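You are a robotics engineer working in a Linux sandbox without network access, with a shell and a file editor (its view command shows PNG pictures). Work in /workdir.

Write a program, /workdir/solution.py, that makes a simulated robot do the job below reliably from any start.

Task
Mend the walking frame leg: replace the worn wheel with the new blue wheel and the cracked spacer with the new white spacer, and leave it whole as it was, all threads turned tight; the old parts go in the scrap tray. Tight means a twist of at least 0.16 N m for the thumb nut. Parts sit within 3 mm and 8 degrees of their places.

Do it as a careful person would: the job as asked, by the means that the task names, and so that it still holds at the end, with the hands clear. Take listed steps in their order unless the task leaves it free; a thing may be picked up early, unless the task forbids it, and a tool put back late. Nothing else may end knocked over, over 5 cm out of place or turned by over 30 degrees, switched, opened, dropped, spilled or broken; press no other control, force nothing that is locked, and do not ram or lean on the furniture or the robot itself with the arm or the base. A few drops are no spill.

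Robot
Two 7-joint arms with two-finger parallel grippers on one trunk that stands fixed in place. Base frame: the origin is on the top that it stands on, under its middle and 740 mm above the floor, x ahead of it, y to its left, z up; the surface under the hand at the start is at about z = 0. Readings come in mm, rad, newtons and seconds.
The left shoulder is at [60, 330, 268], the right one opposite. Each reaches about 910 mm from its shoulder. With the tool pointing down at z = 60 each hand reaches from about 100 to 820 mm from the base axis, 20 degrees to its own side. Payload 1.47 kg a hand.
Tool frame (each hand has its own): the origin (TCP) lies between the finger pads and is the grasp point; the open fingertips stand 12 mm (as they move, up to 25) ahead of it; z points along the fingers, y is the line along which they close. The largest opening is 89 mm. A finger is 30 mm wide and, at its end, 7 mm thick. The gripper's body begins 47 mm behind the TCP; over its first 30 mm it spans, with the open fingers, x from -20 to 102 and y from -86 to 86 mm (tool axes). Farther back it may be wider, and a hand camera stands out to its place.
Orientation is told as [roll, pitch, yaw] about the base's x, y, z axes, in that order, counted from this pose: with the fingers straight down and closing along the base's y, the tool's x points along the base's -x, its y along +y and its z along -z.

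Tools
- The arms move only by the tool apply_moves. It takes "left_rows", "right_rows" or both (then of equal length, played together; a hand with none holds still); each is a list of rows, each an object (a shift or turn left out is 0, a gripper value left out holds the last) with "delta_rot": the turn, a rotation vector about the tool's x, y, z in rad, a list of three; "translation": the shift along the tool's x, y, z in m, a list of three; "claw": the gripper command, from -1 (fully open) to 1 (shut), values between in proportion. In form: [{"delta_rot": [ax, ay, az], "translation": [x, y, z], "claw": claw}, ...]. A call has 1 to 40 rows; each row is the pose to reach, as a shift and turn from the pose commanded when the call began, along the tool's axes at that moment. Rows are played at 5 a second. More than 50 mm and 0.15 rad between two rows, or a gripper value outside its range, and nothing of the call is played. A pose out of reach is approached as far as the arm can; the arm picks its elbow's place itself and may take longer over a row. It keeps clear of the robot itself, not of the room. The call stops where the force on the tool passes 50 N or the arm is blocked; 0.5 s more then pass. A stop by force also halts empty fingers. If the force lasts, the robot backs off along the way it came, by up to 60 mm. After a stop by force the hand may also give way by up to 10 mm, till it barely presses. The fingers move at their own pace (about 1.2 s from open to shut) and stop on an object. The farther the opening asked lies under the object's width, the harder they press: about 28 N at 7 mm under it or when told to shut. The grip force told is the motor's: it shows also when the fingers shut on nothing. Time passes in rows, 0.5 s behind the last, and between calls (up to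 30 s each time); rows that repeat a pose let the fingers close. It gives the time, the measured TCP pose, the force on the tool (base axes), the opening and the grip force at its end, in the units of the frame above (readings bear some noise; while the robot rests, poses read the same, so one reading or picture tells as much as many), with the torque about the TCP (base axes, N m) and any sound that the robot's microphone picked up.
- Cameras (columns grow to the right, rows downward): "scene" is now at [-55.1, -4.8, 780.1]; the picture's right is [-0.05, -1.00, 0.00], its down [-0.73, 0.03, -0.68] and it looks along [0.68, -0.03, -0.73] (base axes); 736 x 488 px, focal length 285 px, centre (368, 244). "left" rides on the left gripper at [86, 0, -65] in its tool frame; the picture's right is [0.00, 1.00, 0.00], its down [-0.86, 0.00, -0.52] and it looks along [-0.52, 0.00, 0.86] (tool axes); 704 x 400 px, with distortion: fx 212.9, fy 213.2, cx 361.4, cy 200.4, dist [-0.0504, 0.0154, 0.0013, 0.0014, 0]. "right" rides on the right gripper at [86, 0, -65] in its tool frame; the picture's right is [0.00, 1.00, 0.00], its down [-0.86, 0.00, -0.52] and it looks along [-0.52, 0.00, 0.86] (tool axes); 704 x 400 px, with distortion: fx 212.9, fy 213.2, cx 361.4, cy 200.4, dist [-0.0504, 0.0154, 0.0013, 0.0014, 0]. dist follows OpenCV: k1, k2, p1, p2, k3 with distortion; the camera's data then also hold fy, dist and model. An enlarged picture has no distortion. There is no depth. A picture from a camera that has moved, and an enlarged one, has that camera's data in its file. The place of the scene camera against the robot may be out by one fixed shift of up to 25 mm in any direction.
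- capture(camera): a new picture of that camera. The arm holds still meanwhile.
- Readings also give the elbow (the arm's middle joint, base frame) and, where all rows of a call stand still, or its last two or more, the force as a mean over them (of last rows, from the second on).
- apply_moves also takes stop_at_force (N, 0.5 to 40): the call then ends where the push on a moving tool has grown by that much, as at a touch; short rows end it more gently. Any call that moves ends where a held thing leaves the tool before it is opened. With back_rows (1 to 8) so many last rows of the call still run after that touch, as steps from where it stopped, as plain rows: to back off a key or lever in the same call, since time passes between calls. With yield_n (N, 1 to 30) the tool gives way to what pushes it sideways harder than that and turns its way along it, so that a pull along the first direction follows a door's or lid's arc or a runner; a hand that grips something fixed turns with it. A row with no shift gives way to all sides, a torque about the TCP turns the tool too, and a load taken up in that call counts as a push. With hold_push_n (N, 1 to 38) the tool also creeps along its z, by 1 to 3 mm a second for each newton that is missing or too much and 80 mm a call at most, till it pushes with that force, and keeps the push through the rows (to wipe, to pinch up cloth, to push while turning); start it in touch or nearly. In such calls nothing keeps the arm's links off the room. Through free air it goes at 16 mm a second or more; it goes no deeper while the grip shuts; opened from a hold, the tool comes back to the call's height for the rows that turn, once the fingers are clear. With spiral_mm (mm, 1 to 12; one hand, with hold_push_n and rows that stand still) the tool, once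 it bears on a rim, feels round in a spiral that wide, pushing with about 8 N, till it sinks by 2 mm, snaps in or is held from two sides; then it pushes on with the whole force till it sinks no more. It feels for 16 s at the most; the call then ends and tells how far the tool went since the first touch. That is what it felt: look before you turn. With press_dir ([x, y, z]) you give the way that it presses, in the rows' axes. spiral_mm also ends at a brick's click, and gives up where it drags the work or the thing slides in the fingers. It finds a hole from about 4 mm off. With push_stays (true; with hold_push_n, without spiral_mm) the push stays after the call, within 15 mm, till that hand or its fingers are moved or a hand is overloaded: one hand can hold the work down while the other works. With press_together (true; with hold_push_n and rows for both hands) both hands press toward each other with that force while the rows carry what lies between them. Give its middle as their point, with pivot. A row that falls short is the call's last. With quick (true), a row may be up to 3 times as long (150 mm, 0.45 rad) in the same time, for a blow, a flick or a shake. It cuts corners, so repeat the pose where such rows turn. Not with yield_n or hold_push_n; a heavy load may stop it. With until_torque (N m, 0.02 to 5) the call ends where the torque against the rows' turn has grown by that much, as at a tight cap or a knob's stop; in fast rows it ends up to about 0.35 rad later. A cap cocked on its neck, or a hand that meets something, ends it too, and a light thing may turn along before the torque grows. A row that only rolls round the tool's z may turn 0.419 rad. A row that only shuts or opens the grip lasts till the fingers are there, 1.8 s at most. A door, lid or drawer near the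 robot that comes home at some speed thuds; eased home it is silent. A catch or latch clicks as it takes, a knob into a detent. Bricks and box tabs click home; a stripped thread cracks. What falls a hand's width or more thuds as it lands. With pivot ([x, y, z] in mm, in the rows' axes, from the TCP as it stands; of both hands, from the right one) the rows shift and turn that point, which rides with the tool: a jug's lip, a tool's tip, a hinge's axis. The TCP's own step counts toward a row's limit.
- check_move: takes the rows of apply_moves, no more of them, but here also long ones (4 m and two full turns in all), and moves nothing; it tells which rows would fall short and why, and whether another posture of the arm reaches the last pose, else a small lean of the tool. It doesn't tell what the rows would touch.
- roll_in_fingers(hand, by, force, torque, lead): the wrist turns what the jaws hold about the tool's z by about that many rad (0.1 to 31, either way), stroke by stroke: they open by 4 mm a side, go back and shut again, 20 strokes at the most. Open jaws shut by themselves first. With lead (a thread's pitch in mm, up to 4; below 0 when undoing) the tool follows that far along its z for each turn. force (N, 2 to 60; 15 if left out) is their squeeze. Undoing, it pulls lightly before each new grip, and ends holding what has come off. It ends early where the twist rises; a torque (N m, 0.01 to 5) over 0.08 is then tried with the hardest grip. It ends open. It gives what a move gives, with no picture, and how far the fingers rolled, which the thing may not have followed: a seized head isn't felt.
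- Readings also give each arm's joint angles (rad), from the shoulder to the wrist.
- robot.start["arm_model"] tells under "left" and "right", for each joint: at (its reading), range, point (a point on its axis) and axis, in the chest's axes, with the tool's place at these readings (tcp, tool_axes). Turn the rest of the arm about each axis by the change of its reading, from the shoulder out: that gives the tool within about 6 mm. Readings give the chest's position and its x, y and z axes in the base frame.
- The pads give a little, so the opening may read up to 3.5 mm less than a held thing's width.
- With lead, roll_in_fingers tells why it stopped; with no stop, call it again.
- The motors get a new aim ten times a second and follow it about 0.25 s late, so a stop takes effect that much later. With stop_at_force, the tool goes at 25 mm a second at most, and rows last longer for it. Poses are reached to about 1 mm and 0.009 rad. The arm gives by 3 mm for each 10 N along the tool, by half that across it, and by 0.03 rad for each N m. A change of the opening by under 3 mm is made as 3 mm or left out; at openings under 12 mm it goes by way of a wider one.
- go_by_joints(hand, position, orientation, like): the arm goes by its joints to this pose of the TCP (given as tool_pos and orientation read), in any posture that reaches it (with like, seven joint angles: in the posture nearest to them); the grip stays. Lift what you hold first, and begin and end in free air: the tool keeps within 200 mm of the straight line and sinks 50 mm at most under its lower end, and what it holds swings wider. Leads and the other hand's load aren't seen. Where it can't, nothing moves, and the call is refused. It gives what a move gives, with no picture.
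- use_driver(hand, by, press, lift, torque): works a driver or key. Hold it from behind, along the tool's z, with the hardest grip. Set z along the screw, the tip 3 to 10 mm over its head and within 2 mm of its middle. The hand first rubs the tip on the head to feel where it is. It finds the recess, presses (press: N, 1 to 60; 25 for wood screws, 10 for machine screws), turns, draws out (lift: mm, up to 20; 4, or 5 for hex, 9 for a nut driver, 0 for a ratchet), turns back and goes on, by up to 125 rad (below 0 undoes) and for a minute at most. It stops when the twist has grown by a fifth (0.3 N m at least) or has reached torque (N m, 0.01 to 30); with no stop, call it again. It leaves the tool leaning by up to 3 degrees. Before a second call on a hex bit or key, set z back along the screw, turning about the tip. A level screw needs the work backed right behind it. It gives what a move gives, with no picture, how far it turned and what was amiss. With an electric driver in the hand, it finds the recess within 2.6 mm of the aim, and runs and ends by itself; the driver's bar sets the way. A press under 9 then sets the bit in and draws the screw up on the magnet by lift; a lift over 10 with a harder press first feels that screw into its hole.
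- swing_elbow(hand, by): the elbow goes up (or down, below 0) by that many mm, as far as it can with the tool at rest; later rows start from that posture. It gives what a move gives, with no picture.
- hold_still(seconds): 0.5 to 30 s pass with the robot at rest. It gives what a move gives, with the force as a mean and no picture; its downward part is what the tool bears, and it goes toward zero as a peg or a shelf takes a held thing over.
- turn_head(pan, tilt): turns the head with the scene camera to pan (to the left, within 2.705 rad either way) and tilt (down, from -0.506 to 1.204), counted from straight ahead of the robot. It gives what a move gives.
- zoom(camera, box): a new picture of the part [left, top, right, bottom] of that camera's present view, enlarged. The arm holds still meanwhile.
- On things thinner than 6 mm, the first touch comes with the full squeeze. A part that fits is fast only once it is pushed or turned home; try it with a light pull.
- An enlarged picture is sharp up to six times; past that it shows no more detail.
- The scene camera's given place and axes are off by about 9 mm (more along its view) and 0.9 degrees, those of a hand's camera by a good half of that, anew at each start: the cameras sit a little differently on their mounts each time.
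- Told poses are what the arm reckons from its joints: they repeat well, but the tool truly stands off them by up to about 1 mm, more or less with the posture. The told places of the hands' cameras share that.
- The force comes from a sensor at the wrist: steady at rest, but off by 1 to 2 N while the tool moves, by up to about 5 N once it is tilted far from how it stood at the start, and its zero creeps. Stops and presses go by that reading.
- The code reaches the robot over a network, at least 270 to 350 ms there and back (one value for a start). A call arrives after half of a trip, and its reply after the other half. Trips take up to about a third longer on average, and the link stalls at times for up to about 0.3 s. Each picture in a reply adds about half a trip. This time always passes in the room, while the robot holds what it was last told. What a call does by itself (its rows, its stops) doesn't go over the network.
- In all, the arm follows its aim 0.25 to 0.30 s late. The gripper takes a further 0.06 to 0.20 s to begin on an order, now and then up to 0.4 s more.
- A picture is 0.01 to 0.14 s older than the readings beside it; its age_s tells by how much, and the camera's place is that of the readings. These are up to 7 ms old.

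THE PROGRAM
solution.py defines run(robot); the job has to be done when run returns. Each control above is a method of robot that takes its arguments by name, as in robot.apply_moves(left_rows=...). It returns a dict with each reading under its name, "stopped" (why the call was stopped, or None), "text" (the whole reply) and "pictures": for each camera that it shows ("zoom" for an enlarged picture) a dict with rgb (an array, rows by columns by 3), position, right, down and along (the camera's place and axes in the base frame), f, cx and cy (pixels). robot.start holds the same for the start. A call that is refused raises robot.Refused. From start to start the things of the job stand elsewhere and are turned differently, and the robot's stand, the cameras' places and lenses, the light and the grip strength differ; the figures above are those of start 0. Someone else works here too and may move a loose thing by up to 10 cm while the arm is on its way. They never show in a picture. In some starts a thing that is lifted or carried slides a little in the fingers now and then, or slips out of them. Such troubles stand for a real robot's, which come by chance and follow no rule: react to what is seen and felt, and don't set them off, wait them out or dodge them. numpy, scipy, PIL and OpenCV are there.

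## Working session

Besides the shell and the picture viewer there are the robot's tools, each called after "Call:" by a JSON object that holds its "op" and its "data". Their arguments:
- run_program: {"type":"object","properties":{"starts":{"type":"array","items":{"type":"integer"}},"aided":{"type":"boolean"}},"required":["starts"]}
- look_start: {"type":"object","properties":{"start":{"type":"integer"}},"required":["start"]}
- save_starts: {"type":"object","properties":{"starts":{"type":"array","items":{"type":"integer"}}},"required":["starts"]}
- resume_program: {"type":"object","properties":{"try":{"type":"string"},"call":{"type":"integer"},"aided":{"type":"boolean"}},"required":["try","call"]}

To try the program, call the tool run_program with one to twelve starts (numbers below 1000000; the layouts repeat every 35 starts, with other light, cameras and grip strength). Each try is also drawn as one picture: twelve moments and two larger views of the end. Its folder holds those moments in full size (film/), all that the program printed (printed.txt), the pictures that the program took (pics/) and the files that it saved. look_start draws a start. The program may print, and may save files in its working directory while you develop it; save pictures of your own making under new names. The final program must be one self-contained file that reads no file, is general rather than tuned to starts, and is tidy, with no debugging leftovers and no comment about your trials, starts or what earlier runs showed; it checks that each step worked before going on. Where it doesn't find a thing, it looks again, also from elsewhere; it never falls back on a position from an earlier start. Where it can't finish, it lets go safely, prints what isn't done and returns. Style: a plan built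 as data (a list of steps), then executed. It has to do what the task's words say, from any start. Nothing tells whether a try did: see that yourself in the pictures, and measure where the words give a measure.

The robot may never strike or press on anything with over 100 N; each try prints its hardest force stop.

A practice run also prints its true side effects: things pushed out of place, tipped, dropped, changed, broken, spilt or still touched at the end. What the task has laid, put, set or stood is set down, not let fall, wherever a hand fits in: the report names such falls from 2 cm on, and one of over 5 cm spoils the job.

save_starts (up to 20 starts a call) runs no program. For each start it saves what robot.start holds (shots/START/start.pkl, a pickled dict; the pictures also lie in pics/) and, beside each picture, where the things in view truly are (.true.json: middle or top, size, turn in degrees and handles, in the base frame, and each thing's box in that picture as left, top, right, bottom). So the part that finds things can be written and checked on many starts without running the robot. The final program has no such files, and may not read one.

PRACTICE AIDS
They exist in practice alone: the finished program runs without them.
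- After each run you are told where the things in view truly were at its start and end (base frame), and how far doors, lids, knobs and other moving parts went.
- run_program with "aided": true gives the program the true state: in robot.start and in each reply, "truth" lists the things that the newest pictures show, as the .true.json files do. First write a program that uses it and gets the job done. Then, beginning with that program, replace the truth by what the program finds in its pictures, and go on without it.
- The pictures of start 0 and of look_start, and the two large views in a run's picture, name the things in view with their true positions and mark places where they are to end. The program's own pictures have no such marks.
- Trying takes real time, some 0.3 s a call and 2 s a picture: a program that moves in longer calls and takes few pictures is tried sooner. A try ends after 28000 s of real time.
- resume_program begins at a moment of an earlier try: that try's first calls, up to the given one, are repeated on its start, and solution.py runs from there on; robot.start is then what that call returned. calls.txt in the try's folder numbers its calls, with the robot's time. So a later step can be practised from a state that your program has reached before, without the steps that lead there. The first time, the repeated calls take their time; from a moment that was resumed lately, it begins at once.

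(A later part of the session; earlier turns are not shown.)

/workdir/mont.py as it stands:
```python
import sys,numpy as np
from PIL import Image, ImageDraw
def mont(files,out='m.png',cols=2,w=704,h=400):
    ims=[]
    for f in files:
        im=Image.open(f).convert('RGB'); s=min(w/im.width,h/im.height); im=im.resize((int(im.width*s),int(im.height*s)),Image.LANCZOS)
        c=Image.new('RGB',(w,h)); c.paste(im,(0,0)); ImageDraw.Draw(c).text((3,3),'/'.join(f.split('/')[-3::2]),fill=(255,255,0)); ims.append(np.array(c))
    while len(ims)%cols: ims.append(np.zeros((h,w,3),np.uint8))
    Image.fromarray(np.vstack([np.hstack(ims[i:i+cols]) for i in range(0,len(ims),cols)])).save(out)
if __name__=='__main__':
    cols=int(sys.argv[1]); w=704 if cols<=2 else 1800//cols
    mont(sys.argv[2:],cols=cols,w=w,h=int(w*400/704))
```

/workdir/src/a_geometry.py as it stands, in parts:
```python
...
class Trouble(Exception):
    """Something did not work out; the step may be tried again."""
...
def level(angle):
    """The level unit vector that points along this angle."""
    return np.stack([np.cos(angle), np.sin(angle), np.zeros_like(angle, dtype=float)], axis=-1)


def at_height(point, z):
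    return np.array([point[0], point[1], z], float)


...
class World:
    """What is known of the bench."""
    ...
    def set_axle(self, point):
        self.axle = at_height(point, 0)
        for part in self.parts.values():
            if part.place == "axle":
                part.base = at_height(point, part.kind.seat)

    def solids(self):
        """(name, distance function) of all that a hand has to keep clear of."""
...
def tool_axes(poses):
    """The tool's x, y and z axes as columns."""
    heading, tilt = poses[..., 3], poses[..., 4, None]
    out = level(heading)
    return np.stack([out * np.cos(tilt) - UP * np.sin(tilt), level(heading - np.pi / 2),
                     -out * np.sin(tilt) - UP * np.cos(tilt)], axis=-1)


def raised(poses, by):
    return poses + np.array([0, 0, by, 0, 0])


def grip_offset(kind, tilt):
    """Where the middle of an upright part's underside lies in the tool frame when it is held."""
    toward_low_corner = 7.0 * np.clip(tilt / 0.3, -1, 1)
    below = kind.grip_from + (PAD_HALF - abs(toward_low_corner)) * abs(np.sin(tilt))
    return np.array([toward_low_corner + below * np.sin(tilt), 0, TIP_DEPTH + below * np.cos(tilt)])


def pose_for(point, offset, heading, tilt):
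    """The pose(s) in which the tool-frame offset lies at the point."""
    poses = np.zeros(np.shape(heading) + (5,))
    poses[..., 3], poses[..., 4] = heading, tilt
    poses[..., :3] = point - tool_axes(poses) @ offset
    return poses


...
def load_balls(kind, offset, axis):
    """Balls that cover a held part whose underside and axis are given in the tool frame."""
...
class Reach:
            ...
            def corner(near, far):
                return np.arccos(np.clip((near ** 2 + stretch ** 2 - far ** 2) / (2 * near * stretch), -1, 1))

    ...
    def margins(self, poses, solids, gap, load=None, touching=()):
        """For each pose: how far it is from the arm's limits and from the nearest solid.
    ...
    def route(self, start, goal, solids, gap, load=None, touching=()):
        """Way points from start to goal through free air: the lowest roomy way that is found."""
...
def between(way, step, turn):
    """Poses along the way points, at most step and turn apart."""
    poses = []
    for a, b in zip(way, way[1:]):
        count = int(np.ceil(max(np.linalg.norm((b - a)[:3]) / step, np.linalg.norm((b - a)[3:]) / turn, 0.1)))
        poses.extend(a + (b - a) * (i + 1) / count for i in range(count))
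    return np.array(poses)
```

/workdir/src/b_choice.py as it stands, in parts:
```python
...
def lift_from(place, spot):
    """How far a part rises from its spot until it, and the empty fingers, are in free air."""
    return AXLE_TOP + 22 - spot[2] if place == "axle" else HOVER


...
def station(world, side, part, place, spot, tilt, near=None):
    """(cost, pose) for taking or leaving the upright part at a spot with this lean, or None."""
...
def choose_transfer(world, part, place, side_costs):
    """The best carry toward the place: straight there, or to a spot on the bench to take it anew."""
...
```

```bash
cd /workdir && cat > src/c_picture.py <<'E'


# ---------------------------------------------------------------- pictures

class Picture:
    """A picture with its camera; mount holds the camera's shift and turn from its told place."""

    def __init__(self, data, mount=np.zeros(6)):
        self.data, self.rgb = data, data["rgb"]
        told = np.array([data["right"], data["down"], data["along"]], float).T
        self.eye = data["position"] + told @ mount[:3]
        self.axes = told @ Rotation.from_rotvec(mount[3:]).as_matrix()
        self.focal = np.array([data["f"], data.get("fy", data["f"])], float)
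        self.centre = np.array([data["cx"], data["cy"]], float)
        self.dist = data.get("dist", np.zeros(5))
        self.size = np.array(self.rgb.shape[1::-1])

    def project(self, points):
        d = (points - self.eye) @ self.axes
        x, y = np.moveaxis(np.clip(d[..., :2] / np.maximum(d[..., 2:], 1e-3), -2.5, 2.5), -1, 0)
        k1, k2, p1, p2, _ = self.dist
        r2 = x * x + y * y
        grow = 1 + k1 * r2 + k2 * r2 * r2
        bent = [x * grow + 2 * p1 * x * y + p2 * (r2 + 2 * x * x), y * grow + p1 * (r2 + 2 * y * y) + 2 * p2 * x * y]
        return np.stack(bent, axis=-1) * self.focal + self.centre

    def shows(self, pixels):
        return ((pixels >= 0) & (pixels <= self.size - 1)).all(axis=-1)

    def on_level(self, pixels, z):
        """The points at height z that an undistorted picture shows at these pixels."""
        flat = (pixels - self.centre) / self.focal
        rays = np.concatenate([flat, np.ones_like(flat[..., :1])], axis=-1) @ self.axes.T
        return self.eye + rays * ((z - self.eye[2]) / np.minimum(rays[..., 2], -1e-3))[..., None]

    def scale_at(self, point):
        """Pixels per mm."""
        return self.focal[0] / max((point - self.eye) @ self.axes[:, 2], 1.0)

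    def box_round(self, point, reach):
        """The box of this picture's shape that shows all within reach of the point."""
        half = np.clip(reach * self.scale_at(point) / self.size[1], 1 / 12, 0.49) * self.size
        middle = np.clip(self.project(point), half, self.size - half)
        return [int(v) for v in np.concatenate([middle - half, middle + half])]
E
cat > src/e_arm.py <<'E'


# ---------------------------------------------------------------- moving one arm

FINGERS_DOWN = np.diag([-1.0, 1.0, -1.0])
WIDEST = 89.0
ROW_STEP, ROW_TURN = 24.0, 0.135
PARKING = np.array([250.0, 560.0, 400.0])


@dataclass
class Hold:
    """A part in the fingers: the middle of its underside and its axis, in the tool frame."""
    part: Part
    offset: np.ndarray
    axis: np.ndarray
    gap: float


class Arm:
    def __init__(self, robot, side):
        self.robot, self.side, self.reach = robot, side, REACH[side]
        self.reply = robot.start
        self.hold = None
        self.mount = None           # the hand camera's error, once it is measured
        parking = PARKING * [1, self.reach.sign, 1]
        self.parking = np.array([*parking, self.reach.outward(parking), 0])
        self.first_view = robot.start["pictures"][side]
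        self.first_frame = self.position, self.axes

    def read(self, name):
        return np.array(self.reply[f"{self.side}_{name}"], float)

    @property
    def position(self):
        return self.read("tool_pos")

    @property
    def axes(self):
        return Rotation.from_euler("xyz", self.read("orientation")).as_matrix() @ FINGERS_DOWN

    @property
    def gap(self):
        return float(self.read("finger_gap"))

    @property
    def pose(self):
        """The measured pose; the last joint tells which way round the hand is turned."""
        x, y, z = self.axes.T
        heading = np.arctan2(y[1], y[0]) + np.pi / 2
        about = self.reach.outward(self.position) + self.reach.sign * self.read("joint angles")[6]
        heading += 2 * np.pi * np.round((about - heading) / (2 * np.pi))
        return np.array([*self.position, heading, np.arctan2(-x[2], -z[2])])

    @property
    def load(self):
        return self.hold and load_balls(self.hold.part.kind, self.hold.offset, self.hold.axis)

    @property
    def held_base(self):
        return self.position + self.axes @ self.hold.offset

    def heard(self, sound):
        return any(sound in line for line in self.reply["text"].splitlines() if line.startswith("heard"))

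    def do(self, control, **arguments):
        """Calls a control and tells why it was stopped, if it was."""
        self.reply = getattr(self.robot, control)(**arguments)
        return self.reply["stopped"]

    def play(self, rows, **options):
        return self.do("apply_moves", **{f"{self.side}_rows": rows}, **options)

    def shift_row(self, shift):
        return {"translation": (shift @ self.axes / 1000).tolist()}

    def follow(self, way, step=ROW_STEP, opening=None, **options):
        """Goes through the way points, resting for a row at each corner."""
        way = [self.pose, *way]
        legs = [between(pair, step, ROW_TURN) for pair in zip(way, way[1:])]
        poses = np.concatenate([np.vstack([leg, leg[-1:]]) for leg in legs])[:-1]
        while len(poses):
            count = min(40, np.sum(np.cumprod(abs(poses[:, 3] - poses[0, 3]) < 2.5)))
            rows = [{**self.shift_row(pose[:3] - self.position),
                     "delta_rot": Rotation.from_matrix(self.axes.T @ tool_axes(pose)).as_rotvec().tolist(),
                     **({} if opening is None else {"claw": 1 - 2 * opening / WIDEST})} for pose in poses[:count]]
            if stopped := self.play(rows, **options):
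                return stopped
            poses = poses[count:]
        return None

    def settle(self, pose):
        """Goes to a pose close by and takes out what is left of the error."""
        for _ in range(3):
            error = abs(self.pose - pose)
            if (error[:3].max() < 0.45 and error[3:].max() < 0.008) or self.follow([pose], step=12):
                return

    def feel_down(self, by, force, step=2.0):
        """Sinks straight down; tells whether something was touched."""
        return bool(self.follow([raised(self.pose, -by)], step=step, stop_at_force=force))

    def rise(self, to, step=8.0):
        pose = self.pose
        if to > pose[2] + 1:
            self.follow([raised(pose, to - pose[2])], step=step)

    def open_to(self, gap):
        self.play([{"claw": float(np.clip(1 - 2 * gap / WIDEST, -1, 1))}])

    def press_down(self, force, **options):
        return self.play([{}] * 3, hold_push_n=force, press_dir=(-UP @ self.axes).tolist(), **options)

    def strain(self, way, most, done):
        """Pulls (way 1) or pushes (way -1) ever harder, giving way sideways, until done() or most N."""
        zero, start, aim = self.read("ft_force"), self.position, np.zeros(3)
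        force, finished = np.zeros(3), False
        while not finished and -way * force[2] < most and abs(aim[2]) < 45:
            shift = np.array([*(0.25 * force[:2]), 2.5 * way])
            stopped = self.play([self.shift_row(shift / 2), self.shift_row(shift)])
            aim = self.position - start if stopped else aim + shift
            force = self.read("ft_force") - zero
            finished = bool(stopped) or done()
        back = self.position - start - aim
        self.play([self.shift_row(back * share) for share in (0.33, 0.67, 1.0)])

    def unfold(self, pose):
        """Goes by the joints to a pose in free air, into the posture with the elbow up."""
        outward = self.reach.outward(pose)
        like = [-self.reach.sign * outward, 0.3, 0, 1.5, 0, 1.2, self.reach.sign * (pose[3] - outward)]
        orientation = Rotation.from_matrix(tool_axes(pose) @ FINGERS_DOWN).as_euler("xyz")
        return self.do("go_by_joints", hand=self.side, position=pose[:3].tolist(),
                       orientation=orientation.tolist(), like=[float(q) for q in like])

    def picture(self, point=None, reach=1e4):
        """An enlarged picture of all within reach of the point, or else of the whole view."""
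        position, axes = self.first_frame
        turn = self.axes @ axes.T
        view = {**self.first_view, "position": self.position + turn @ (self.first_view["position"] - position),
                **{name: turn @ self.first_view[name] for name in ("right", "down", "along")}}
        box = Picture(view).box_round(self.position if point is None else point, reach)
        data = self.robot.zoom(camera=self.side, box=box)["pictures"]["zoom"]
        return Picture(data) if self.mount is None else Picture(data, self.mount)
E
cat > src/f_job.py <<'E'


# ---------------------------------------------------------------- the job

TRIES = 5
NUT_TWIST = 0.25            # N m, with a margin over what counts as tight


class Job:
    def __init__(self, robot):
        self.robot = robot
        self.world = World()
        self.arms = {side: Arm(robot, side) for side in REACH}
        self.active = None          # the arm that is out over the bench

    # ---- getting about

    def call_out(self, side):
        if self.active not in (None, self.arms[side]):
            self.park()
        self.active = self.arms[side]
        return self.active

    def park(self):
        if self.active:
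            self.travel(self.active, self.active.parking)
            self.active = None

    def travel(self, arm, goal, opening=None):
        gap = max(arm.gap, opening or 0)
        way = arm.reach.route(arm.pose, goal, self.world.solids(), gap, arm.load)
        stopped = arm.follow(way[1:], opening=opening)
        self.check_hold(arm)
        if stopped or np.linalg.norm(arm.position - goal[:3]) > 5:
            raise Trouble("the arm did not get through")

    @staticmethod
    def check_hold(arm):
        if arm.hold and arm.gap < arm.hold.gap - 4:
            raise Trouble(f"the {arm.hold.part.name} slipped out of the fingers")

    # ---- looking

    def look_round(self):
        for arm in self.arms.values():
            arm.rise(PARKING[2] + 20, step=ROW_STEP)
            if arm.unfold(arm.parking):
                raise Trouble(f"the {arm.side} arm could not be moved aside")
        scene = Picture(self.robot.capture(camera="scene")["pictures"]["scene"])
        box = scene.box_round(np.array([580.0, 0.0, 0.0]), 420)
        scene = Picture(self.robot.zoom(camera="scene", box=box)["pictures"]["zoom"])
        read_scene(self.world, scene)
        arm = self.call_out(self.worker())
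        pictures = []
        for turn in (-1.57, 0, 1.57):
            above = self.world.axle - 70 * level(arm.reach.outward(self.world.axle))
            self.travel(arm, np.array([*above[:2], 340, arm.reach.outward(above) + turn, 0]))
            pictures.append(arm.picture())
        read_bench(self.world, pictures)
        cap = self.world.parts["end cap"]
        self.calibrate(arm, cap, station(self.world, arm.side, cap, "axle", cap.base, 0.0)[1])
        self.world.set_axle(cap.base)

    def worker(self):
        return min(REACH, key=lambda side: np.linalg.norm((self.world.axle - REACH[side].shoulder)[:2]))

    def calibrate(self, arm, part, pose):
        """Finds the hand camera's error, and the part, from pictures of it taken all round."""
        offset = (part.base - pose[:3]) @ tool_axes(pose)
        pictures = []
        for turn, lift in ((0, 130), (1.3, 130), (1.3, 45), (0, 45), (-1.3, 45), (-1.3, 130)):
            for share in (1, 0.6, 0.3):
                view = raised(pose_for(part.base, offset, np.float64(pose[3] + share * turn), pose[4]), lift)
                if min(arm.reach.margins(view[None], self.world.solids(), WIDEST))[0] > 5:
                    self.travel(arm, view, WIDEST)
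                    pictures.append(arm.picture(part.base + UP * part.kind.height / 2, part.kind.radius + 35))
                    break
        arm.mount, part.base = solve_mount(pictures, part)

    def look_at(self, arm, part):
        picture = arm.picture(part.base + UP * part.kind.height / 2, part.kind.radius + 35)
        found = find_near(picture, part)
        if found is not None:
            part.base, part.axis = found
        return found is not None

    def look_in_hand(self, arm):
        hold = arm.hold
        picture = arm.picture(arm.held_base + arm.axes @ hold.axis * hold.part.kind.height / 2, 40)
        hold.offset, hold.axis = find_held(picture, arm)

    # ---- taking

    def take(self, arm, part, pose):
        kind = part.kind
        offset = grip_offset(kind, pose[4])
        lift = lift_from(part.place, part.base)
        if part.place != "axle" and arm.mount is None:
            self.calibrate(arm, part, pose)
            pose = pose_for(part.base, offset, pose[3], pose[4])
        self.travel(arm, raised(pose, lift), kind.width + OPEN_BY)
        if part.place != "axle":
            before = part.base
            if not self.look_at(arm, part):
                part.base = None
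                raise Trouble(f"the {part.name} is not where it was")
            if np.linalg.norm(part.base - before) > 12:
                raise Trouble(f"the {part.name} has moved")
            pose = pose_for(part.base, offset, pose[3], pose[4])
        clear = raised(pose, kind.height - kind.grip_from + 6)
        if arm.follow([raised(pose, lift), clear], step=8, stop_at_force=5) or \
                arm.follow([pose], step=3, stop_at_force=5):
            raise Trouble(f"the fingers met something over the {part.name}")
        arm.settle(pose)
        arm.open_to(0)
        if not -4 < arm.gap - kind.width < 2:
            raise Trouble(f"the fingers missed the {part.name}")
        offset = (part.base - arm.position) @ arm.axes * [1, 0, 1]
        on_axle = part.place == "axle"
        arm.hold = Hold(part, offset, part.axis @ arm.axes, arm.gap)
        if on_axle and part.name == "end cap":
            self.pull_off(arm)
        elif on_axle and part.name == "thumb nut":
            self.screw_off(arm)
        part.place = "hand"
        arm.rise(pose[2] + lift, step=5)
        self.check_hold(arm)

    @staticmethod
    def pull_off(arm):
        start = arm.position[2]
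        arm.strain(1, 42, lambda: arm.heard("pop") or arm.position[2] > start + 7)

    @staticmethod
    def screw_off(arm):
        for _ in range(6):
            stopped = arm.do("roll_in_fingers", hand=arm.side, by=-20, lead=-THREAD_PITCH, force=30)
            if stopped and "come off" in stopped:
                return
        arm.hold = None
        raise Trouble("the thumb nut does not come off")

    # ---- leaving

    def let_go(self, arm, place):
        part = arm.hold.part
        part.place, part.base, part.axis = place, arm.held_base, UP.copy()
        part.base[2] = {"bench": 0, "tray": TRAY_FLOOR, "axle": part.kind.seat}[place]
        if place == "axle":
            part.base[:2] = self.world.axle[:2]
        arm.hold = None
        arm.open_to(part.kind.width + OPEN_BY)
        arm.rise(arm.position[2] + lift_from(place, part.base))

    def set_down(self, arm, move):
        hold = arm.hold
        pose = pose_for(move.spot, hold.offset, move.put[3], move.put[4])
        self.travel(arm, raised(pose, HOVER))
        if not arm.feel_down(HOVER + 8, 3) or arm.held_base[2] > move.spot[2] + 12:
            raise Trouble(f"the {hold.part.name} found no footing")
        self.check_hold(arm)
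        self.let_go(arm, move.place)
        if arm.mount is not None and not self.look_at(arm, hold.part):
            hold.part.base = None

    def thread_on(self, arm, move):
        hold = arm.hold
        kind = hold.part.kind

        def over_axle(z):
            lean = np.arctan2(-hold.axis[0], -hold.axis[2])
            return pose_for(at_height(self.world.axle, z), hold.offset, move.put[3], lean)
        self.travel(arm, over_axle(AXLE_TOP + 22))
        self.look_in_hand(arm)
        arm.settle(over_axle(AXLE_TOP + 7))
        rest = THREAD_START if hold.part.name == "thumb nut" else kind.seat
        arm.feel_down(AXLE_TOP + 7 - max(rest - 2, AXLE_TOP - 14), 4, step=1.2)
        if arm.held_base[2] > AXLE_TOP - 5:
            arm.press_down(8, spiral_mm=4)
        for _ in range(5):
            self.check_hold(arm)
            if arm.held_base[2] < rest + 3:
                break
            arm.feel_down(arm.held_base[2] - rest + 4, 6, step=3)
        else:
            raise Trouble(f"the {hold.part.name} does not go down the axle")
        arm.press_down(6)
        if hold.part.name == "thumb nut":
            self.screw_on(arm)
        elif hold.part.name == "end cap":
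            arm.strain(-1, 38, lambda: arm.heard("snap"))
        self.let_go(arm, "axle")
        if arm.mount is not None:
            arm.picture(hold.part.base + UP * kind.height / 2, kind.radius + 35)

    @staticmethod
    def screw_on(arm):
        for _ in range(5):
            stopped = arm.do("roll_in_fingers", hand=arm.side, by=31, lead=THREAD_PITCH, force=30, torque=NUT_TWIST)
            if stopped:
                return
        raise Trouble("the thumb nut does not get tight")

    # ---- the steps of the plan

    def bring(self, name, place):
        part = self.world.parts[name]
        while part.place != place:
            if part.base is None:
                self.search(part)
                continue
            costs = {side: 0 if self.arms[side] is self.active else 25 for side in REACH}
            move = choose_transfer(self.world, part, place, costs)
            arm = self.call_out(move.side)
            self.take(arm, part, move.take)
            if move.place == "axle":
                self.thread_on(arm, move)
            else:
                self.set_down(arm, move)

    def search(self, part):
        raise Trouble("search")

    def recover(self):
        arm = self.active
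        arm.picture()
        raise SystemExit

    def finish(self):
        self.park()


PLAN = [
    ("look over the bench", Job.look_round, ()),
    ("pull off the end cap", Job.bring, ("end cap", "bench")),
    ("unscrew the thumb nut", Job.bring, ("thumb nut", "bench")),
    ("lift off the steel collar", Job.bring, ("steel collar", "bench")),
    ("put the worn wheel in the scrap tray", Job.bring, ("worn wheel", "tray")),
    ("put the cracked spacer in the scrap tray", Job.bring, ("cracked spacer", "tray")),
    ("fit the white spacer", Job.bring, ("white spacer", "axle")),
    ("fit the blue wheel", Job.bring, ("blue wheel", "axle")),
    ("refit the steel collar", Job.bring, ("steel collar", "axle")),
    ("screw the thumb nut tight", Job.bring, ("thumb nut", "axle")),
    ("press on the end cap", Job.bring, ("end cap", "axle")),
    ("take the hands clear", Job.finish, ()),
]


def run(robot):
    job = Job(robot)
    for number, (words, action, arguments) in enumerate(PLAN):
        for _ in range(TRIES):
            try:
                action(job, *arguments)
                print("done:", words)
                break
            except (Trouble, robot.Refused) as trouble:
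                print(f"trouble ({words}): {trouble}")
                job.recover()
        else:
            print("not done:", "; ".join(step[0] for step in PLAN[number:]))
            return
E
cat > dev/log.py <<'E'


# ======== dev hooks: logging
import pickle, time as _time
np.set_printoptions(precision=2, suppress=True, linewidth=200)
LOG = []
STATE = {}
def _say(*a): print('   ', *a, flush=True)
_do = Arm.do
_KNOWN = ('time', 'left_', 'right_', 'chest', 'head pan', 'left joints allow', 'right joints allow', 'truth')
def _logged_do(self, control, **arguments):
    import sys
    stopped = _do(self, control, **arguments)
    STATE['n'] = STATE.get('n', 0) + 1
    f = sys._getframe(1); names = []
    while f and len(names) < 3:
        if f.f_code.co_name not in ('play', 'follow'): names.append(f.f_code.co_name)
        f = f.f_back
    extra = [l[:110] for l in self.reply['text'].split('\n') if not l.startswith(_KNOWN)]
    q = self.read('joint angles')
    _say(f"#{STATE['n']} t{self.reply['time']:.0f} {self.side[0]} {'<'.join(names[:2])}", self.pose, 'F', self.read('ft_force'), 'Mz', self.read('moment')[2], 'gap', self.gap, 'q357', q[[2, 4, 6]], *extra)
    return stopped
Arm.do = _logged_do
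class _Robot:
    def __init__(s, robot):
        s.r = robot; s.Refused = robot.Refused; s.start = dict(robot.start)
        if 'left' not in (s.start.get('pictures') or {}):
            s.start['pictures'] = {c: robot.capture(camera=c)['pictures'][c] for c in ('left', 'right')}
    def __getattr__(s, name):
        fn = getattr(s.r, name)
        if name not in ('zoom', 'capture'): return fn
        def call(**kw):
            import sys
            r = fn(**kw); STATE['n'] = STATE.get('n', 0) + 1
            data = next(iter(r['pictures'].values()))
            data['truth'] = {t['name']: t for t in r.get('truth', [])}
            f = sys._getframe(1); names = []
            while f and len(names) < 4: names.append(f.f_code.co_name); f = f.f_back
            job = STATE['job']; arm = job.arms.get(kw['camera'])
            e = dict(n=STATE['n'], cam=kw['camera'], why=names, truth=data['truth'], parts={k: (p.place, p.base, p.axis) for k, p in job.world.parts.items()})
            fl = sys._getframe(2).f_locals
            if 'part' in fl: e['part'] = fl['part'].name
            elif 'hold' in fl: e['part'] = fl['hold'].part.name
            if arm: e.update(position=arm.position, axes=arm.axes, gap=arm.gap, mount=arm.mount, hold=arm.hold and (arm.hold.part.name, arm.hold.offset, arm.hold.axis))
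            data['n'] = STATE['n']
            LOG.append(e); pickle.dump(LOG, open('log.pkl', 'wb'))
            return r
        return call
_init = Job.__init__
def _logged_init(self, robot):
    STATE['job'] = self; _init(self, robot)
Job.__init__ = _logged_init
_run = run
def run(robot):
    t0 = _time.time()
    try: _run(_Robot(robot))
    except SystemExit: pass
    print('real s', round(_time.time() - t0))
E
cat > dev/aid.py <<'E'


# ======== dev hooks: truth instead of vision
TRUTH = {}
def _learn(p): TRUTH.update(p.data['truth']); return p.data['truth']
def _base(t, kind): return np.array(t['centre'], float) - UP * kind.height / 2
def read_scene(world, scene):
    T = _learn(scene); world.set_axle(T['worn wheel']['centre']); world.leg_angle = -np.pi / 2
    l = T['leaflet']; world.leaflet = (at_height(l['centre'], 0), Rotation.from_euler('z', np.radians(l['yaw'] - 90)).as_matrix())
def read_bench(world, pictures):
    for p in pictures: _learn(p)
    for n in ('blue wheel', 'white spacer'): world.parts[n].base = at_height(TRUTH[n]['centre'], 0)
    t = TRUTH['scrap tray']; world.tray = (at_height(t.get('top', t.get('centre')), 0), np.radians(t['yaw']))
    world.bare_spots = np.array([[x, y, 0] for x in world.axle[0] + np.arange(-200, 211, 30) for y in world.axle[1] + np.arange(-450, 400, 30)], float)
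def solve_mount(pictures, part):
    for p in pictures: _learn(p)
    return np.zeros(6), at_height(TRUTH[part.name]['centre'], part.base[2])
def find_near(picture, part):
    t = _learn(picture).get(part.name)
    _say('look', part.name, part.base, t and (t['centre'], t.get('tilt')))
    return t and (at_height(t['centre'], part.base[2]), UP.copy())
def find_held(picture, arm):
    h = arm.hold; t = _learn(picture).get(h.part.name)
    off = (_base(t, h.part.kind) - arm.position) @ arm.axes
    _say('held', h.part.name, h.offset, 'true', off, 'tilt', t.get('tilt'))
    return (h.offset if np.linalg.norm(off - h.offset) < 2 else off * [1, 0, 1]), h.axis
def _search(self, part):
    arm = self.active
    for k in range(2):
        T = _learn(arm.picture() if k else Picture(self.robot.capture(camera='scene')['pictures']['scene']))
        if part.name in T: break
    t = T[part.name]; _say('search', t)
    if t['tilt'] > 10: raise SystemExit
    part.base = at_height(t['centre'], 0); part.place = 'bench'
Job.search = _search
def _recover(self):
    arm = self.active
    T = _learn(arm.picture()); _say({k: (t.get('centre'), t.get('tilt')) for k, t in T.items()})
    if arm.hold:
        if arm.gap > arm.hold.gap - 4: raise SystemExit
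        arm.hold.part.place = 'bench'; arm.hold.part.base = None; arm.hold = None
    arm.open_to(60); arm.rise(230)
Job.recover = _recover
E
cat > build.py <<'E'
import glob, sys
text = ''.join(open(f).read() for f in sorted(glob.glob('src/*.py')))
for hook in sys.argv[1:]: text += open(f'dev/{hook}.py').read()
open('solution.py', 'w').write(text)
compile(text, 'solution.py', 'exec'); print(len(text.splitlines()), 'lines')
E
python3 build.py log aid
```

```text
1008 lines
```

Call:
{"op": "run_program", "data": {"starts": [17], "aided": true}}

```text
start 17: the program crashed; ended at 10 s after 5 calls; force stops 0; side effects: none; picture: runs/016_start17/film.png
truly, at the start (base frame, mm): white spacer middle [631.0, -4.0, 8.0], turned -56.0 degrees; blue wheel middle [545.0, 146.0, 19.0], turned 42.0 degrees; steel collar middle [540.0, -60.0, 111.0], turned 90.0 degrees; thumb nut middle [540.0, -60.0, 124.0], turned 90.0 degrees; end cap middle [540.0, -60.0, 144.0], turned 90.0 degrees; worn wheel middle [540.0, -60.0, 87.0], turned 90.0 degrees; cracked spacer middle [540.0, -60.0, 60.0], turned 90.0 degrees; scrap tray top [657.0, -413.0, 4.0], turned 59.0 degrees; leaflet middle [316.0, -7.0, 133.0], turned 92.0 degrees
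truly, at the end (base frame, mm): white spacer middle [631.0, -4.0, 8.0], turned -56.0 degrees; blue wheel middle [545.0, 146.0, 19.0], turned 42.0 degrees; steel collar middle [540.0, -60.0, 111.0], turned 90.0 degrees; thumb nut middle [540.0, -60.0, 124.0], turned 90.0 degrees; end cap middle [540.0, -60.0, 144.0], turned 90.0 degrees; worn wheel middle [540.0, -60.0, 87.0], turned 90.0 degrees; cracked spacer middle [540.0, -60.0, 60.0], turned 90.0 degrees; scrap tray top [657.0, -413.0, 4.0], turned 59.0 degrees
    #1 t4 l unfold<look_round [249.6  559.7  399.6    0.88   0.  ] F [ 0.3  0.1 -0.1] Mz 0.0 gap 88.8 q357 [-0.03 -0.01  0.02]
    #2 t5 r rise<look_round [ 319.1  -227.6   420.3     3.14   -0.  ] F [-0.3  0.   0.1] Mz -0.01 gap 88.8 q357 [-0.4  -0.26 -2.42]
    #3 t9 r unfold<look_round [ 249.3  -560.1   399.6    -0.88   -0.  ] F [-0.3  0.1  0.1] Mz 0.01 gap 88.8 q357 [-0.02 -0.01  0.01]
Traceback (most recent call last):
  File "solution.py", line 963, in run
    try: _run(_Robot(robot))
         ~~~~^^^^^^^^^^^^^^^
  File "solution.py", line 899, in run
    action(job, *arguments)
    ~~~~~~^^^^^^^^^^^^^^^^^
  File "solution.py", line 697, in look_round
    read_scene(self.world, scene)
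    ~~~~~~~~~~^^^^^^^^^^^^^^^^^^^
  File "solution.py", line 974, in read_scene
    l = T['leaflet']; world.leaflet = (at_height(l['centre'], 0), Rotation.from_euler('z', np.radians(l['yaw'] - 90)).as_matrix())
        ~^^^^^^^^^^^
KeyError: 'leaflet'
```

```bash
cd /workdir && ls runs/016_start17/pics; python3 - <<'E'
import pickle
for e in pickle.load(open('runs/016_start17/log.pkl','rb')): print(e['n'], list(e['truth']))
E
python3 mont.py 2 runs/016_start17/pics/00[45]*.png
```

```text
000_left.json
000_left.png
000_right.json
000_right.png
000_scene.json
000_scene.png
005_scene.json
005_scene.png
006_zoom.json
006_zoom.png
4 ['white spacer', 'blue wheel', 'steel collar', 'thumb nut', 'end cap', 'worn wheel', 'cracked spacer', 'scrap tray']
5 ['white spacer', 'blue wheel', 'steel collar', 'thumb nut', 'end cap', 'worn wheel', 'cracked spacer', 'scrap tray']
```

View /workdir/m.png

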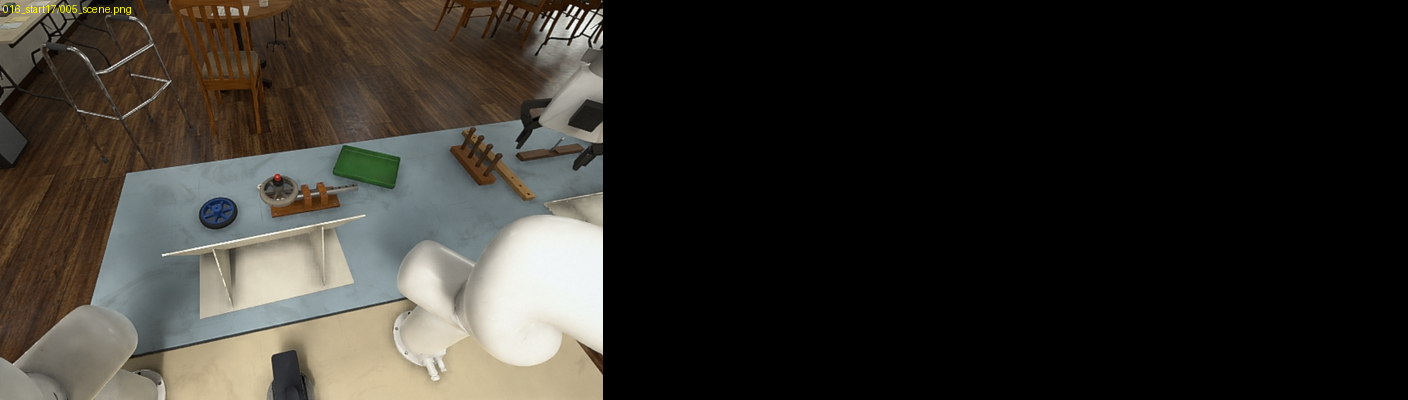

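```bash
cd /workdir && python3 - <<'E'
import json,glob,os
tab={}
for d in glob.glob('shots/*'):
    T={}
    for f in glob.glob(d+'/pics/*.true.json'):
        for t in json.load(open(f))['things']: T[t['name']]=t
    if 'leaflet' in T and 'worn wheel' in T and 'scrap tray' in T:
        k=tuple(int(v) for v in T['worn wheel']['centre'][:2]+T['scrap tray']['top'][:2])
        tab[k]=(T['leaflet']['centre'],T['leaflet']['yaw'],T['leaflet']['tilt'],int(os.path.basename(d))%35)
    else: print(d,list(T))
print(len(tab))
s=open('dev/aid.py').read()
s=s.replace("TRUTH = {}\n","TRUTH = {}\nLEAF = "+repr(tab)+"\n")
s=s.replace("l = T['leaflet']; world.leaflet = (at_height(l['centre'], 0), Rotation.from_euler('z', np.radians(l['yaw'] - 90)).as_matrix())",
"k = np.array(T['worn wheel']['centre'][:2] + T['scrap tray']['top'][:2]); l = LEAF[min(LEAF, key=lambda q: np.linalg.norm(q - k))]\n    world.leaflet = (at_height(l[0], 0), Rotation.from_euler('z', np.radians(l[1] - 90)).as_matrix())")
open('dev/aid.py','w').write(s)
json.dump([(list(k),v) for k,v in tab.items()],open('dev/leaf.json','w'))
s=open('src/f_job.py').read()
s=s.replace("""        scene = Picture(self.robot.capture(camera="scene")["pictures"]["scene"])
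""","""        self.robot.turn_head(pan=0.0, tilt=0.95)
        scene = Picture(self.robot.capture(camera="scene")["pictures"]["scene"])
""").replace("np.array([580.0, 0.0, 0.0]), 420","np.array([500.0, 0.0, 0.0]), 440")
open('src/f_job.py','w').write(s)
s=open('dev/log.py').read()
s=s.replace("        if name not in ('zoom', 'capture'): return fn","        if name == 'turn_head': STATE['n'] = STATE.get('n', 0) + 1\n        if name not in ('zoom', 'capture'): return fn")
open('dev/log.py','w').write(s)
E
cat runs/016_start17/calls.txt; python3 build.py log aid
```

```text
shots/79 ['white spacer', 'blue wheel', 'thumb nut', 'end cap', 'worn wheel', 'cracked spacer', 'scrap tray']
shots/9 ['white spacer', 'blue wheel', 'steel collar', 'thumb nut', 'end cap', 'worn wheel', 'cracked spacer', 'scrap tray']
shots/6 ['blue wheel', 'scrap tray', 'leaflet']
shots/41 ['blue wheel', 'scrap tray', 'leaflet']
1 3.8 s go_by_joints
2 5.2 s apply_moves
3 9.0 s go_by_joints
4 9.4 s capture
5 9.9 s zoom
1008 lines
Traceback (most recent call last):
  File "<stdin>", line 8, in <module>
KeyError: 'top'
```

Call:
{"op": "run_program", "data": {"starts": [17], "aided": true}}

```text
start 17: the program crashed; ended at 10 s after 5 calls; force stops 0; side effects: none; picture: runs/017_start17/film.png
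truly, at the start (base frame, mm): white spacer middle [631.0, -4.0, 8.0], turned -56.0 degrees; blue wheel middle [545.0, 146.0, 19.0], turned 42.0 degrees; steel collar middle [540.0, -60.0, 111.0], turned 90.0 degrees; thumb nut middle [540.0, -60.0, 124.0], turned 90.0 degrees; end cap middle [540.0, -60.0, 144.0], turned 90.0 degrees; worn wheel middle [540.0, -60.0, 87.0], turned 90.0 degrees; cracked spacer middle [540.0, -60.0, 60.0], turned 90.0 degrees; scrap tray top [657.0, -413.0, 4.0], turned 59.0 degrees; leaflet middle [316.0, -7.0, 133.0], turned 92.0 degrees
truly, at the end (base frame, mm): white spacer middle [631.0, -4.0, 8.0], turned -56.0 degrees; blue wheel middle [545.0, 146.0, 19.0], turned 42.0 degrees; steel collar middle [540.0, -60.0, 111.0], turned 90.0 degrees; thumb nut middle [540.0, -60.0, 124.0], turned 90.0 degrees; end cap middle [540.0, -60.0, 144.0], turned 90.0 degrees; worn wheel middle [540.0, -60.0, 87.0], turned 90.0 degrees; cracked spacer middle [540.0, -60.0, 60.0], turned 90.0 degrees; scrap tray top [657.0, -413.0, 4.0], turned 59.0 degrees
    #1 t4 l unfold<look_round [249.6  559.7  399.6    0.88   0.  ] F [ 0.3  0.1 -0.1] Mz 0.0 gap 88.8 q357 [-0.03 -0.01  0.02]
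    #2 t5 r rise<look_round [ 319.1  -227.6   420.3     3.14   -0.  ] F [-0.3  0.   0.1] Mz -0.01 gap 88.8 q357 [-0.4  -0.26 -2.42]
    #3 t9 r unfold<look_round [ 249.3  -560.1   399.6    -0.88   -0.  ] F [-0.3  0.1  0.1] Mz 0.01 gap 88.8 q357 [-0.02 -0.01  0.01]
Traceback (most recent call last):
  File "solution.py", line 963, in run
    try: _run(_Robot(robot))
         ~~~~^^^^^^^^^^^^^^^
  File "solution.py", line 899, in run
    action(job, *arguments)
    ~~~~~~^^^^^^^^^^^^^^^^^
  File "solution.py", line 697, in look_round
    read_scene(self.world, scene)
    ~~~~~~~~~~^^^^^^^^^^^^^^^^^^^
  File "solution.py", line 974, in read_scene
    l = T['leaflet']; world.leaflet = (at_height(l['centre'], 0), Rotation.from_euler('z', np.radians(l['yaw'] - 90)).as_matrix())
        ~^^^^^^^^^^^
KeyError: 'leaflet'
```

```bash
cd /workdir && python3 - <<'E'
import json,glob,os
tab={}
P=lambda t:t.get('top',t.get('centre'))
for d in glob.glob('shots/*'):
    T={}
    for f in glob.glob(d+'/pics/*.true.json'):
        for t in json.load(open(f))['things']: T[t['name']]=t
    if 'leaflet' in T and 'worn wheel' in T and 'scrap tray' in T:
        k=tuple(int(v) for v in T['worn wheel']['centre'][:2]+P(T['scrap tray'])[:2])
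        tab[k]=(T['leaflet']['centre'],T['leaflet']['yaw'],T['leaflet']['tilt'],int(os.path.basename(d))%35)
print(len(tab))
s=open('dev/aid.py').read()
s=s.replace("TRUTH = {}\n","TRUTH = {}\nLEAF = "+repr(tab)+"\n")
s=s.replace("l = T['leaflet']; world.leaflet = (at_height(l['centre'], 0), Rotation.from_euler('z', np.radians(l['yaw'] - 90)).as_matrix())",
"t = T['scrap tray']; k = np.array(T['worn wheel']['centre'][:2] + t.get('top', t.get('centre'))[:2]); l = LEAF[min(LEAF, key=lambda q: np.linalg.norm(q - k))]\n    world.leaflet = (at_height(l[0], 0), Rotation.from_euler('z', np.radians(l[1] - 90)).as_matrix())")
open('dev/aid.py','w').write(s)
json.dump([(list(k),v) for k,v in tab.items()],open('dev/leaf.json','w'))
s=open('src/f_job.py').read()
s=s.replace("""        scene = Picture(self.robot.capture(camera="scene")["pictures"]["scene"])
""","""        self.robot.turn_head(pan=0.0, tilt=0.95)
        scene = Picture(self.robot.capture(camera="scene")["pictures"]["scene"])
""").replace("np.array([580.0, 0.0, 0.0]), 420","np.array([500.0, 0.0, 0.0]), 440")
open('src/f_job.py','w').write(s)
s=open('dev/log.py').read()
s=s.replace("        if name not in ('zoom', 'capture'): return fn","        if name == 'turn_head': STATE['n'] = STATE.get('n', 0) + 1\n        if name not in ('zoom', 'capture'): return fn")
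open('dev/log.py','w').write(s)
E
python3 build.py log aid; grep -c LEAF solution.py
```

```text
35
1012 lines
5
```

Call:
{"op": "run_program", "data": {"starts": [17], "aided": true}}

```text
start 17: the program ran to its end; ended at 426 s after 85 calls; force stops 0; side effects: walker spacer old is still touched; wheel leg leaflet is still touched; picture: runs/018_start17/film.png
truly, at the start (base frame, mm): white spacer middle [631.0, -4.0, 8.0], turned -56.0 degrees; blue wheel middle [545.0, 146.0, 19.0], turned 42.0 degrees; steel collar middle [540.0, -60.0, 111.0], turned 90.0 degrees; thumb nut middle [540.0, -60.0, 124.0], turned 90.0 degrees; end cap middle [540.0, -60.0, 144.0], turned 90.0 degrees; worn wheel middle [540.0, -60.0, 87.0], turned 90.0 degrees; cracked spacer middle [540.0, -60.0, 60.0], turned 90.0 degrees; scrap tray top [657.0, -413.0, 4.0], turned 59.0 degrees; leaflet middle [316.0, -7.0, 133.0], turned 92.0 degrees
truly, at the end (base frame, mm): white spacer middle [631.0, -4.0, 8.0], turned -56.0 degrees; blue wheel middle [545.0, 146.0, 19.0], turned 42.0 degrees; steel collar middle [670.0, 89.0, 5.0], turned 84.0 degrees; thumb nut middle [701.0, -180.0, 8.0], turned 87.0 degrees; end cap middle [670.0, -89.0, 9.0], turned 82.0 degrees; worn wheel middle [639.0, -440.0, 23.0], turned 84.0 degrees; cracked spacer middle [694.0, -353.0, 40.0], turned -167.0 degrees; scrap tray top [657.0, -413.0, 4.0], turned 59.0 degrees; scrap tray middle [657.0, -413.0, 13.0], turned 59.0 degrees
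0.   -60.   213.5    0.51  -0.01] F [-0.5 -0.4 -1.6] Mz -0.01 gap 29.9 q357 [ 1.49  1.07 -0.64]
    #73 t384 r travel<set_down [ 638.3  -440.9    97.6     0.41    0.  ] F [-1.   0.1 -1.2] Mz 0.0 gap 29.9 q357 [ 1.78  1.13 -1.21]
    #74 t390 r feel_down<set_down [ 639.3  -440.7    50.2     0.41    0.  ] F [-0.5  0.   0.1] Mz -0.02 gap 29.9 q357 [ 1.84  1.19 -1.23] stopped in row 27 (right hand): the force on the tool changed by as much as was asked; the commanded pose now 
    #75 t392 r open_to<let_go [ 639.4  -440.6    50.2     0.41    0.  ] F [-0.4  0.1  0. ] Mz 0.01 gap 51.5 q357 [ 1.84  1.19 -1.23]
    #76 t394 r rise<let_go [ 639.   -440.6    98.5     0.41    0.  ] F [-0.7  0.  -0.4] Mz 0.0 gap 51.5 q357 [ 1.78  1.12 -1.21]
    look worn wheel [ 639.33 -440.79    4.  ] ([639.0, -440.0, 23.0], 0)
done: put the worn wheel in the scrap tray
    #78 t399 r travel<take [547.4  -62.9  198.7   -0.49   0.52] F [-0.2  0.6 -0.1] Mz 0.04 gap 46.5 q357 [1.81 1.19 0.41]
    #79 t404 r take<bring [545.7  -63.2  103.2   -0.48   0.52] F [-0.3  0.   0.1] Mz 0.01 gap 46.5 q357 [1.87 1.24 0.32]
    #80 t406 r take<bring [545.8  -63.3   82.7   -0.49   0.52] F [-0.3 -0.2  0.4] Mz -0.01 gap 46.5 q357 [1.89 1.26 0.31]
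    #81 t408 r open_to<take [545.9  -63.4   82.8   -0.49   0.52] F [-0.3 -0.2  0.8] Mz -0.01 gap 22.8 q357 [1.89 1.26 0.31]
    #82 t414 r rise<take [545.5  -63.6  198.3   -0.49   0.52] F [-0.4 -0.1  0.3] Mz -0.01 gap 22.3 q357 [1.79 1.19 0.4 ]
    #83 t420 r travel<set_down [ 692.   -352.2    85.1     1.35    0.51] F [-0.3  0.4 -0.2] Mz -0.03 gap 22.3 q357 [ 1.87  0.69 -1.6 ] the right upper arm leant on something, up to 32 N hardest press of base, trunk or arm so far: 31 N
    #84 t424 r feel_down<set_down [ 695.   -348.5    61.7     1.35    0.5 ] F [-0.2 -0.8  0.6] Mz -0.02 gap 22.3 q357 [ 1.92  0.69 -1.58] the right upper arm leant on something, up to 60 N hardest press of base, trunk or arm so far: 59 N stops so far: 1 stopped in row 18 (right hand): the arm was blocked (upper arm on something outside); the commanded pose is no
trouble (put the cracked spacer in the scrap tray): the cracked spacer found no footing
    {'white spacer': ([631.0, -4.0, 8.0], 0), 'blue wheel': ([545.0, 146.0, 19.0], 0), 'steel collar': ([670.0, 89.0, 5.0], 0), 'thumb nut': ([701.0, -180.0, 8.0], 0), 'end cap': ([670.0, -89.0, 9.0], 0), 'worn wheel': ([639.0, -440.0, 23.0], 0), 'cracked spacer': ([694.0, -353.0, 40.0], 2), 'scrap tray': ([657.0, -413.0, 13.0], 0)}
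real s 646
```

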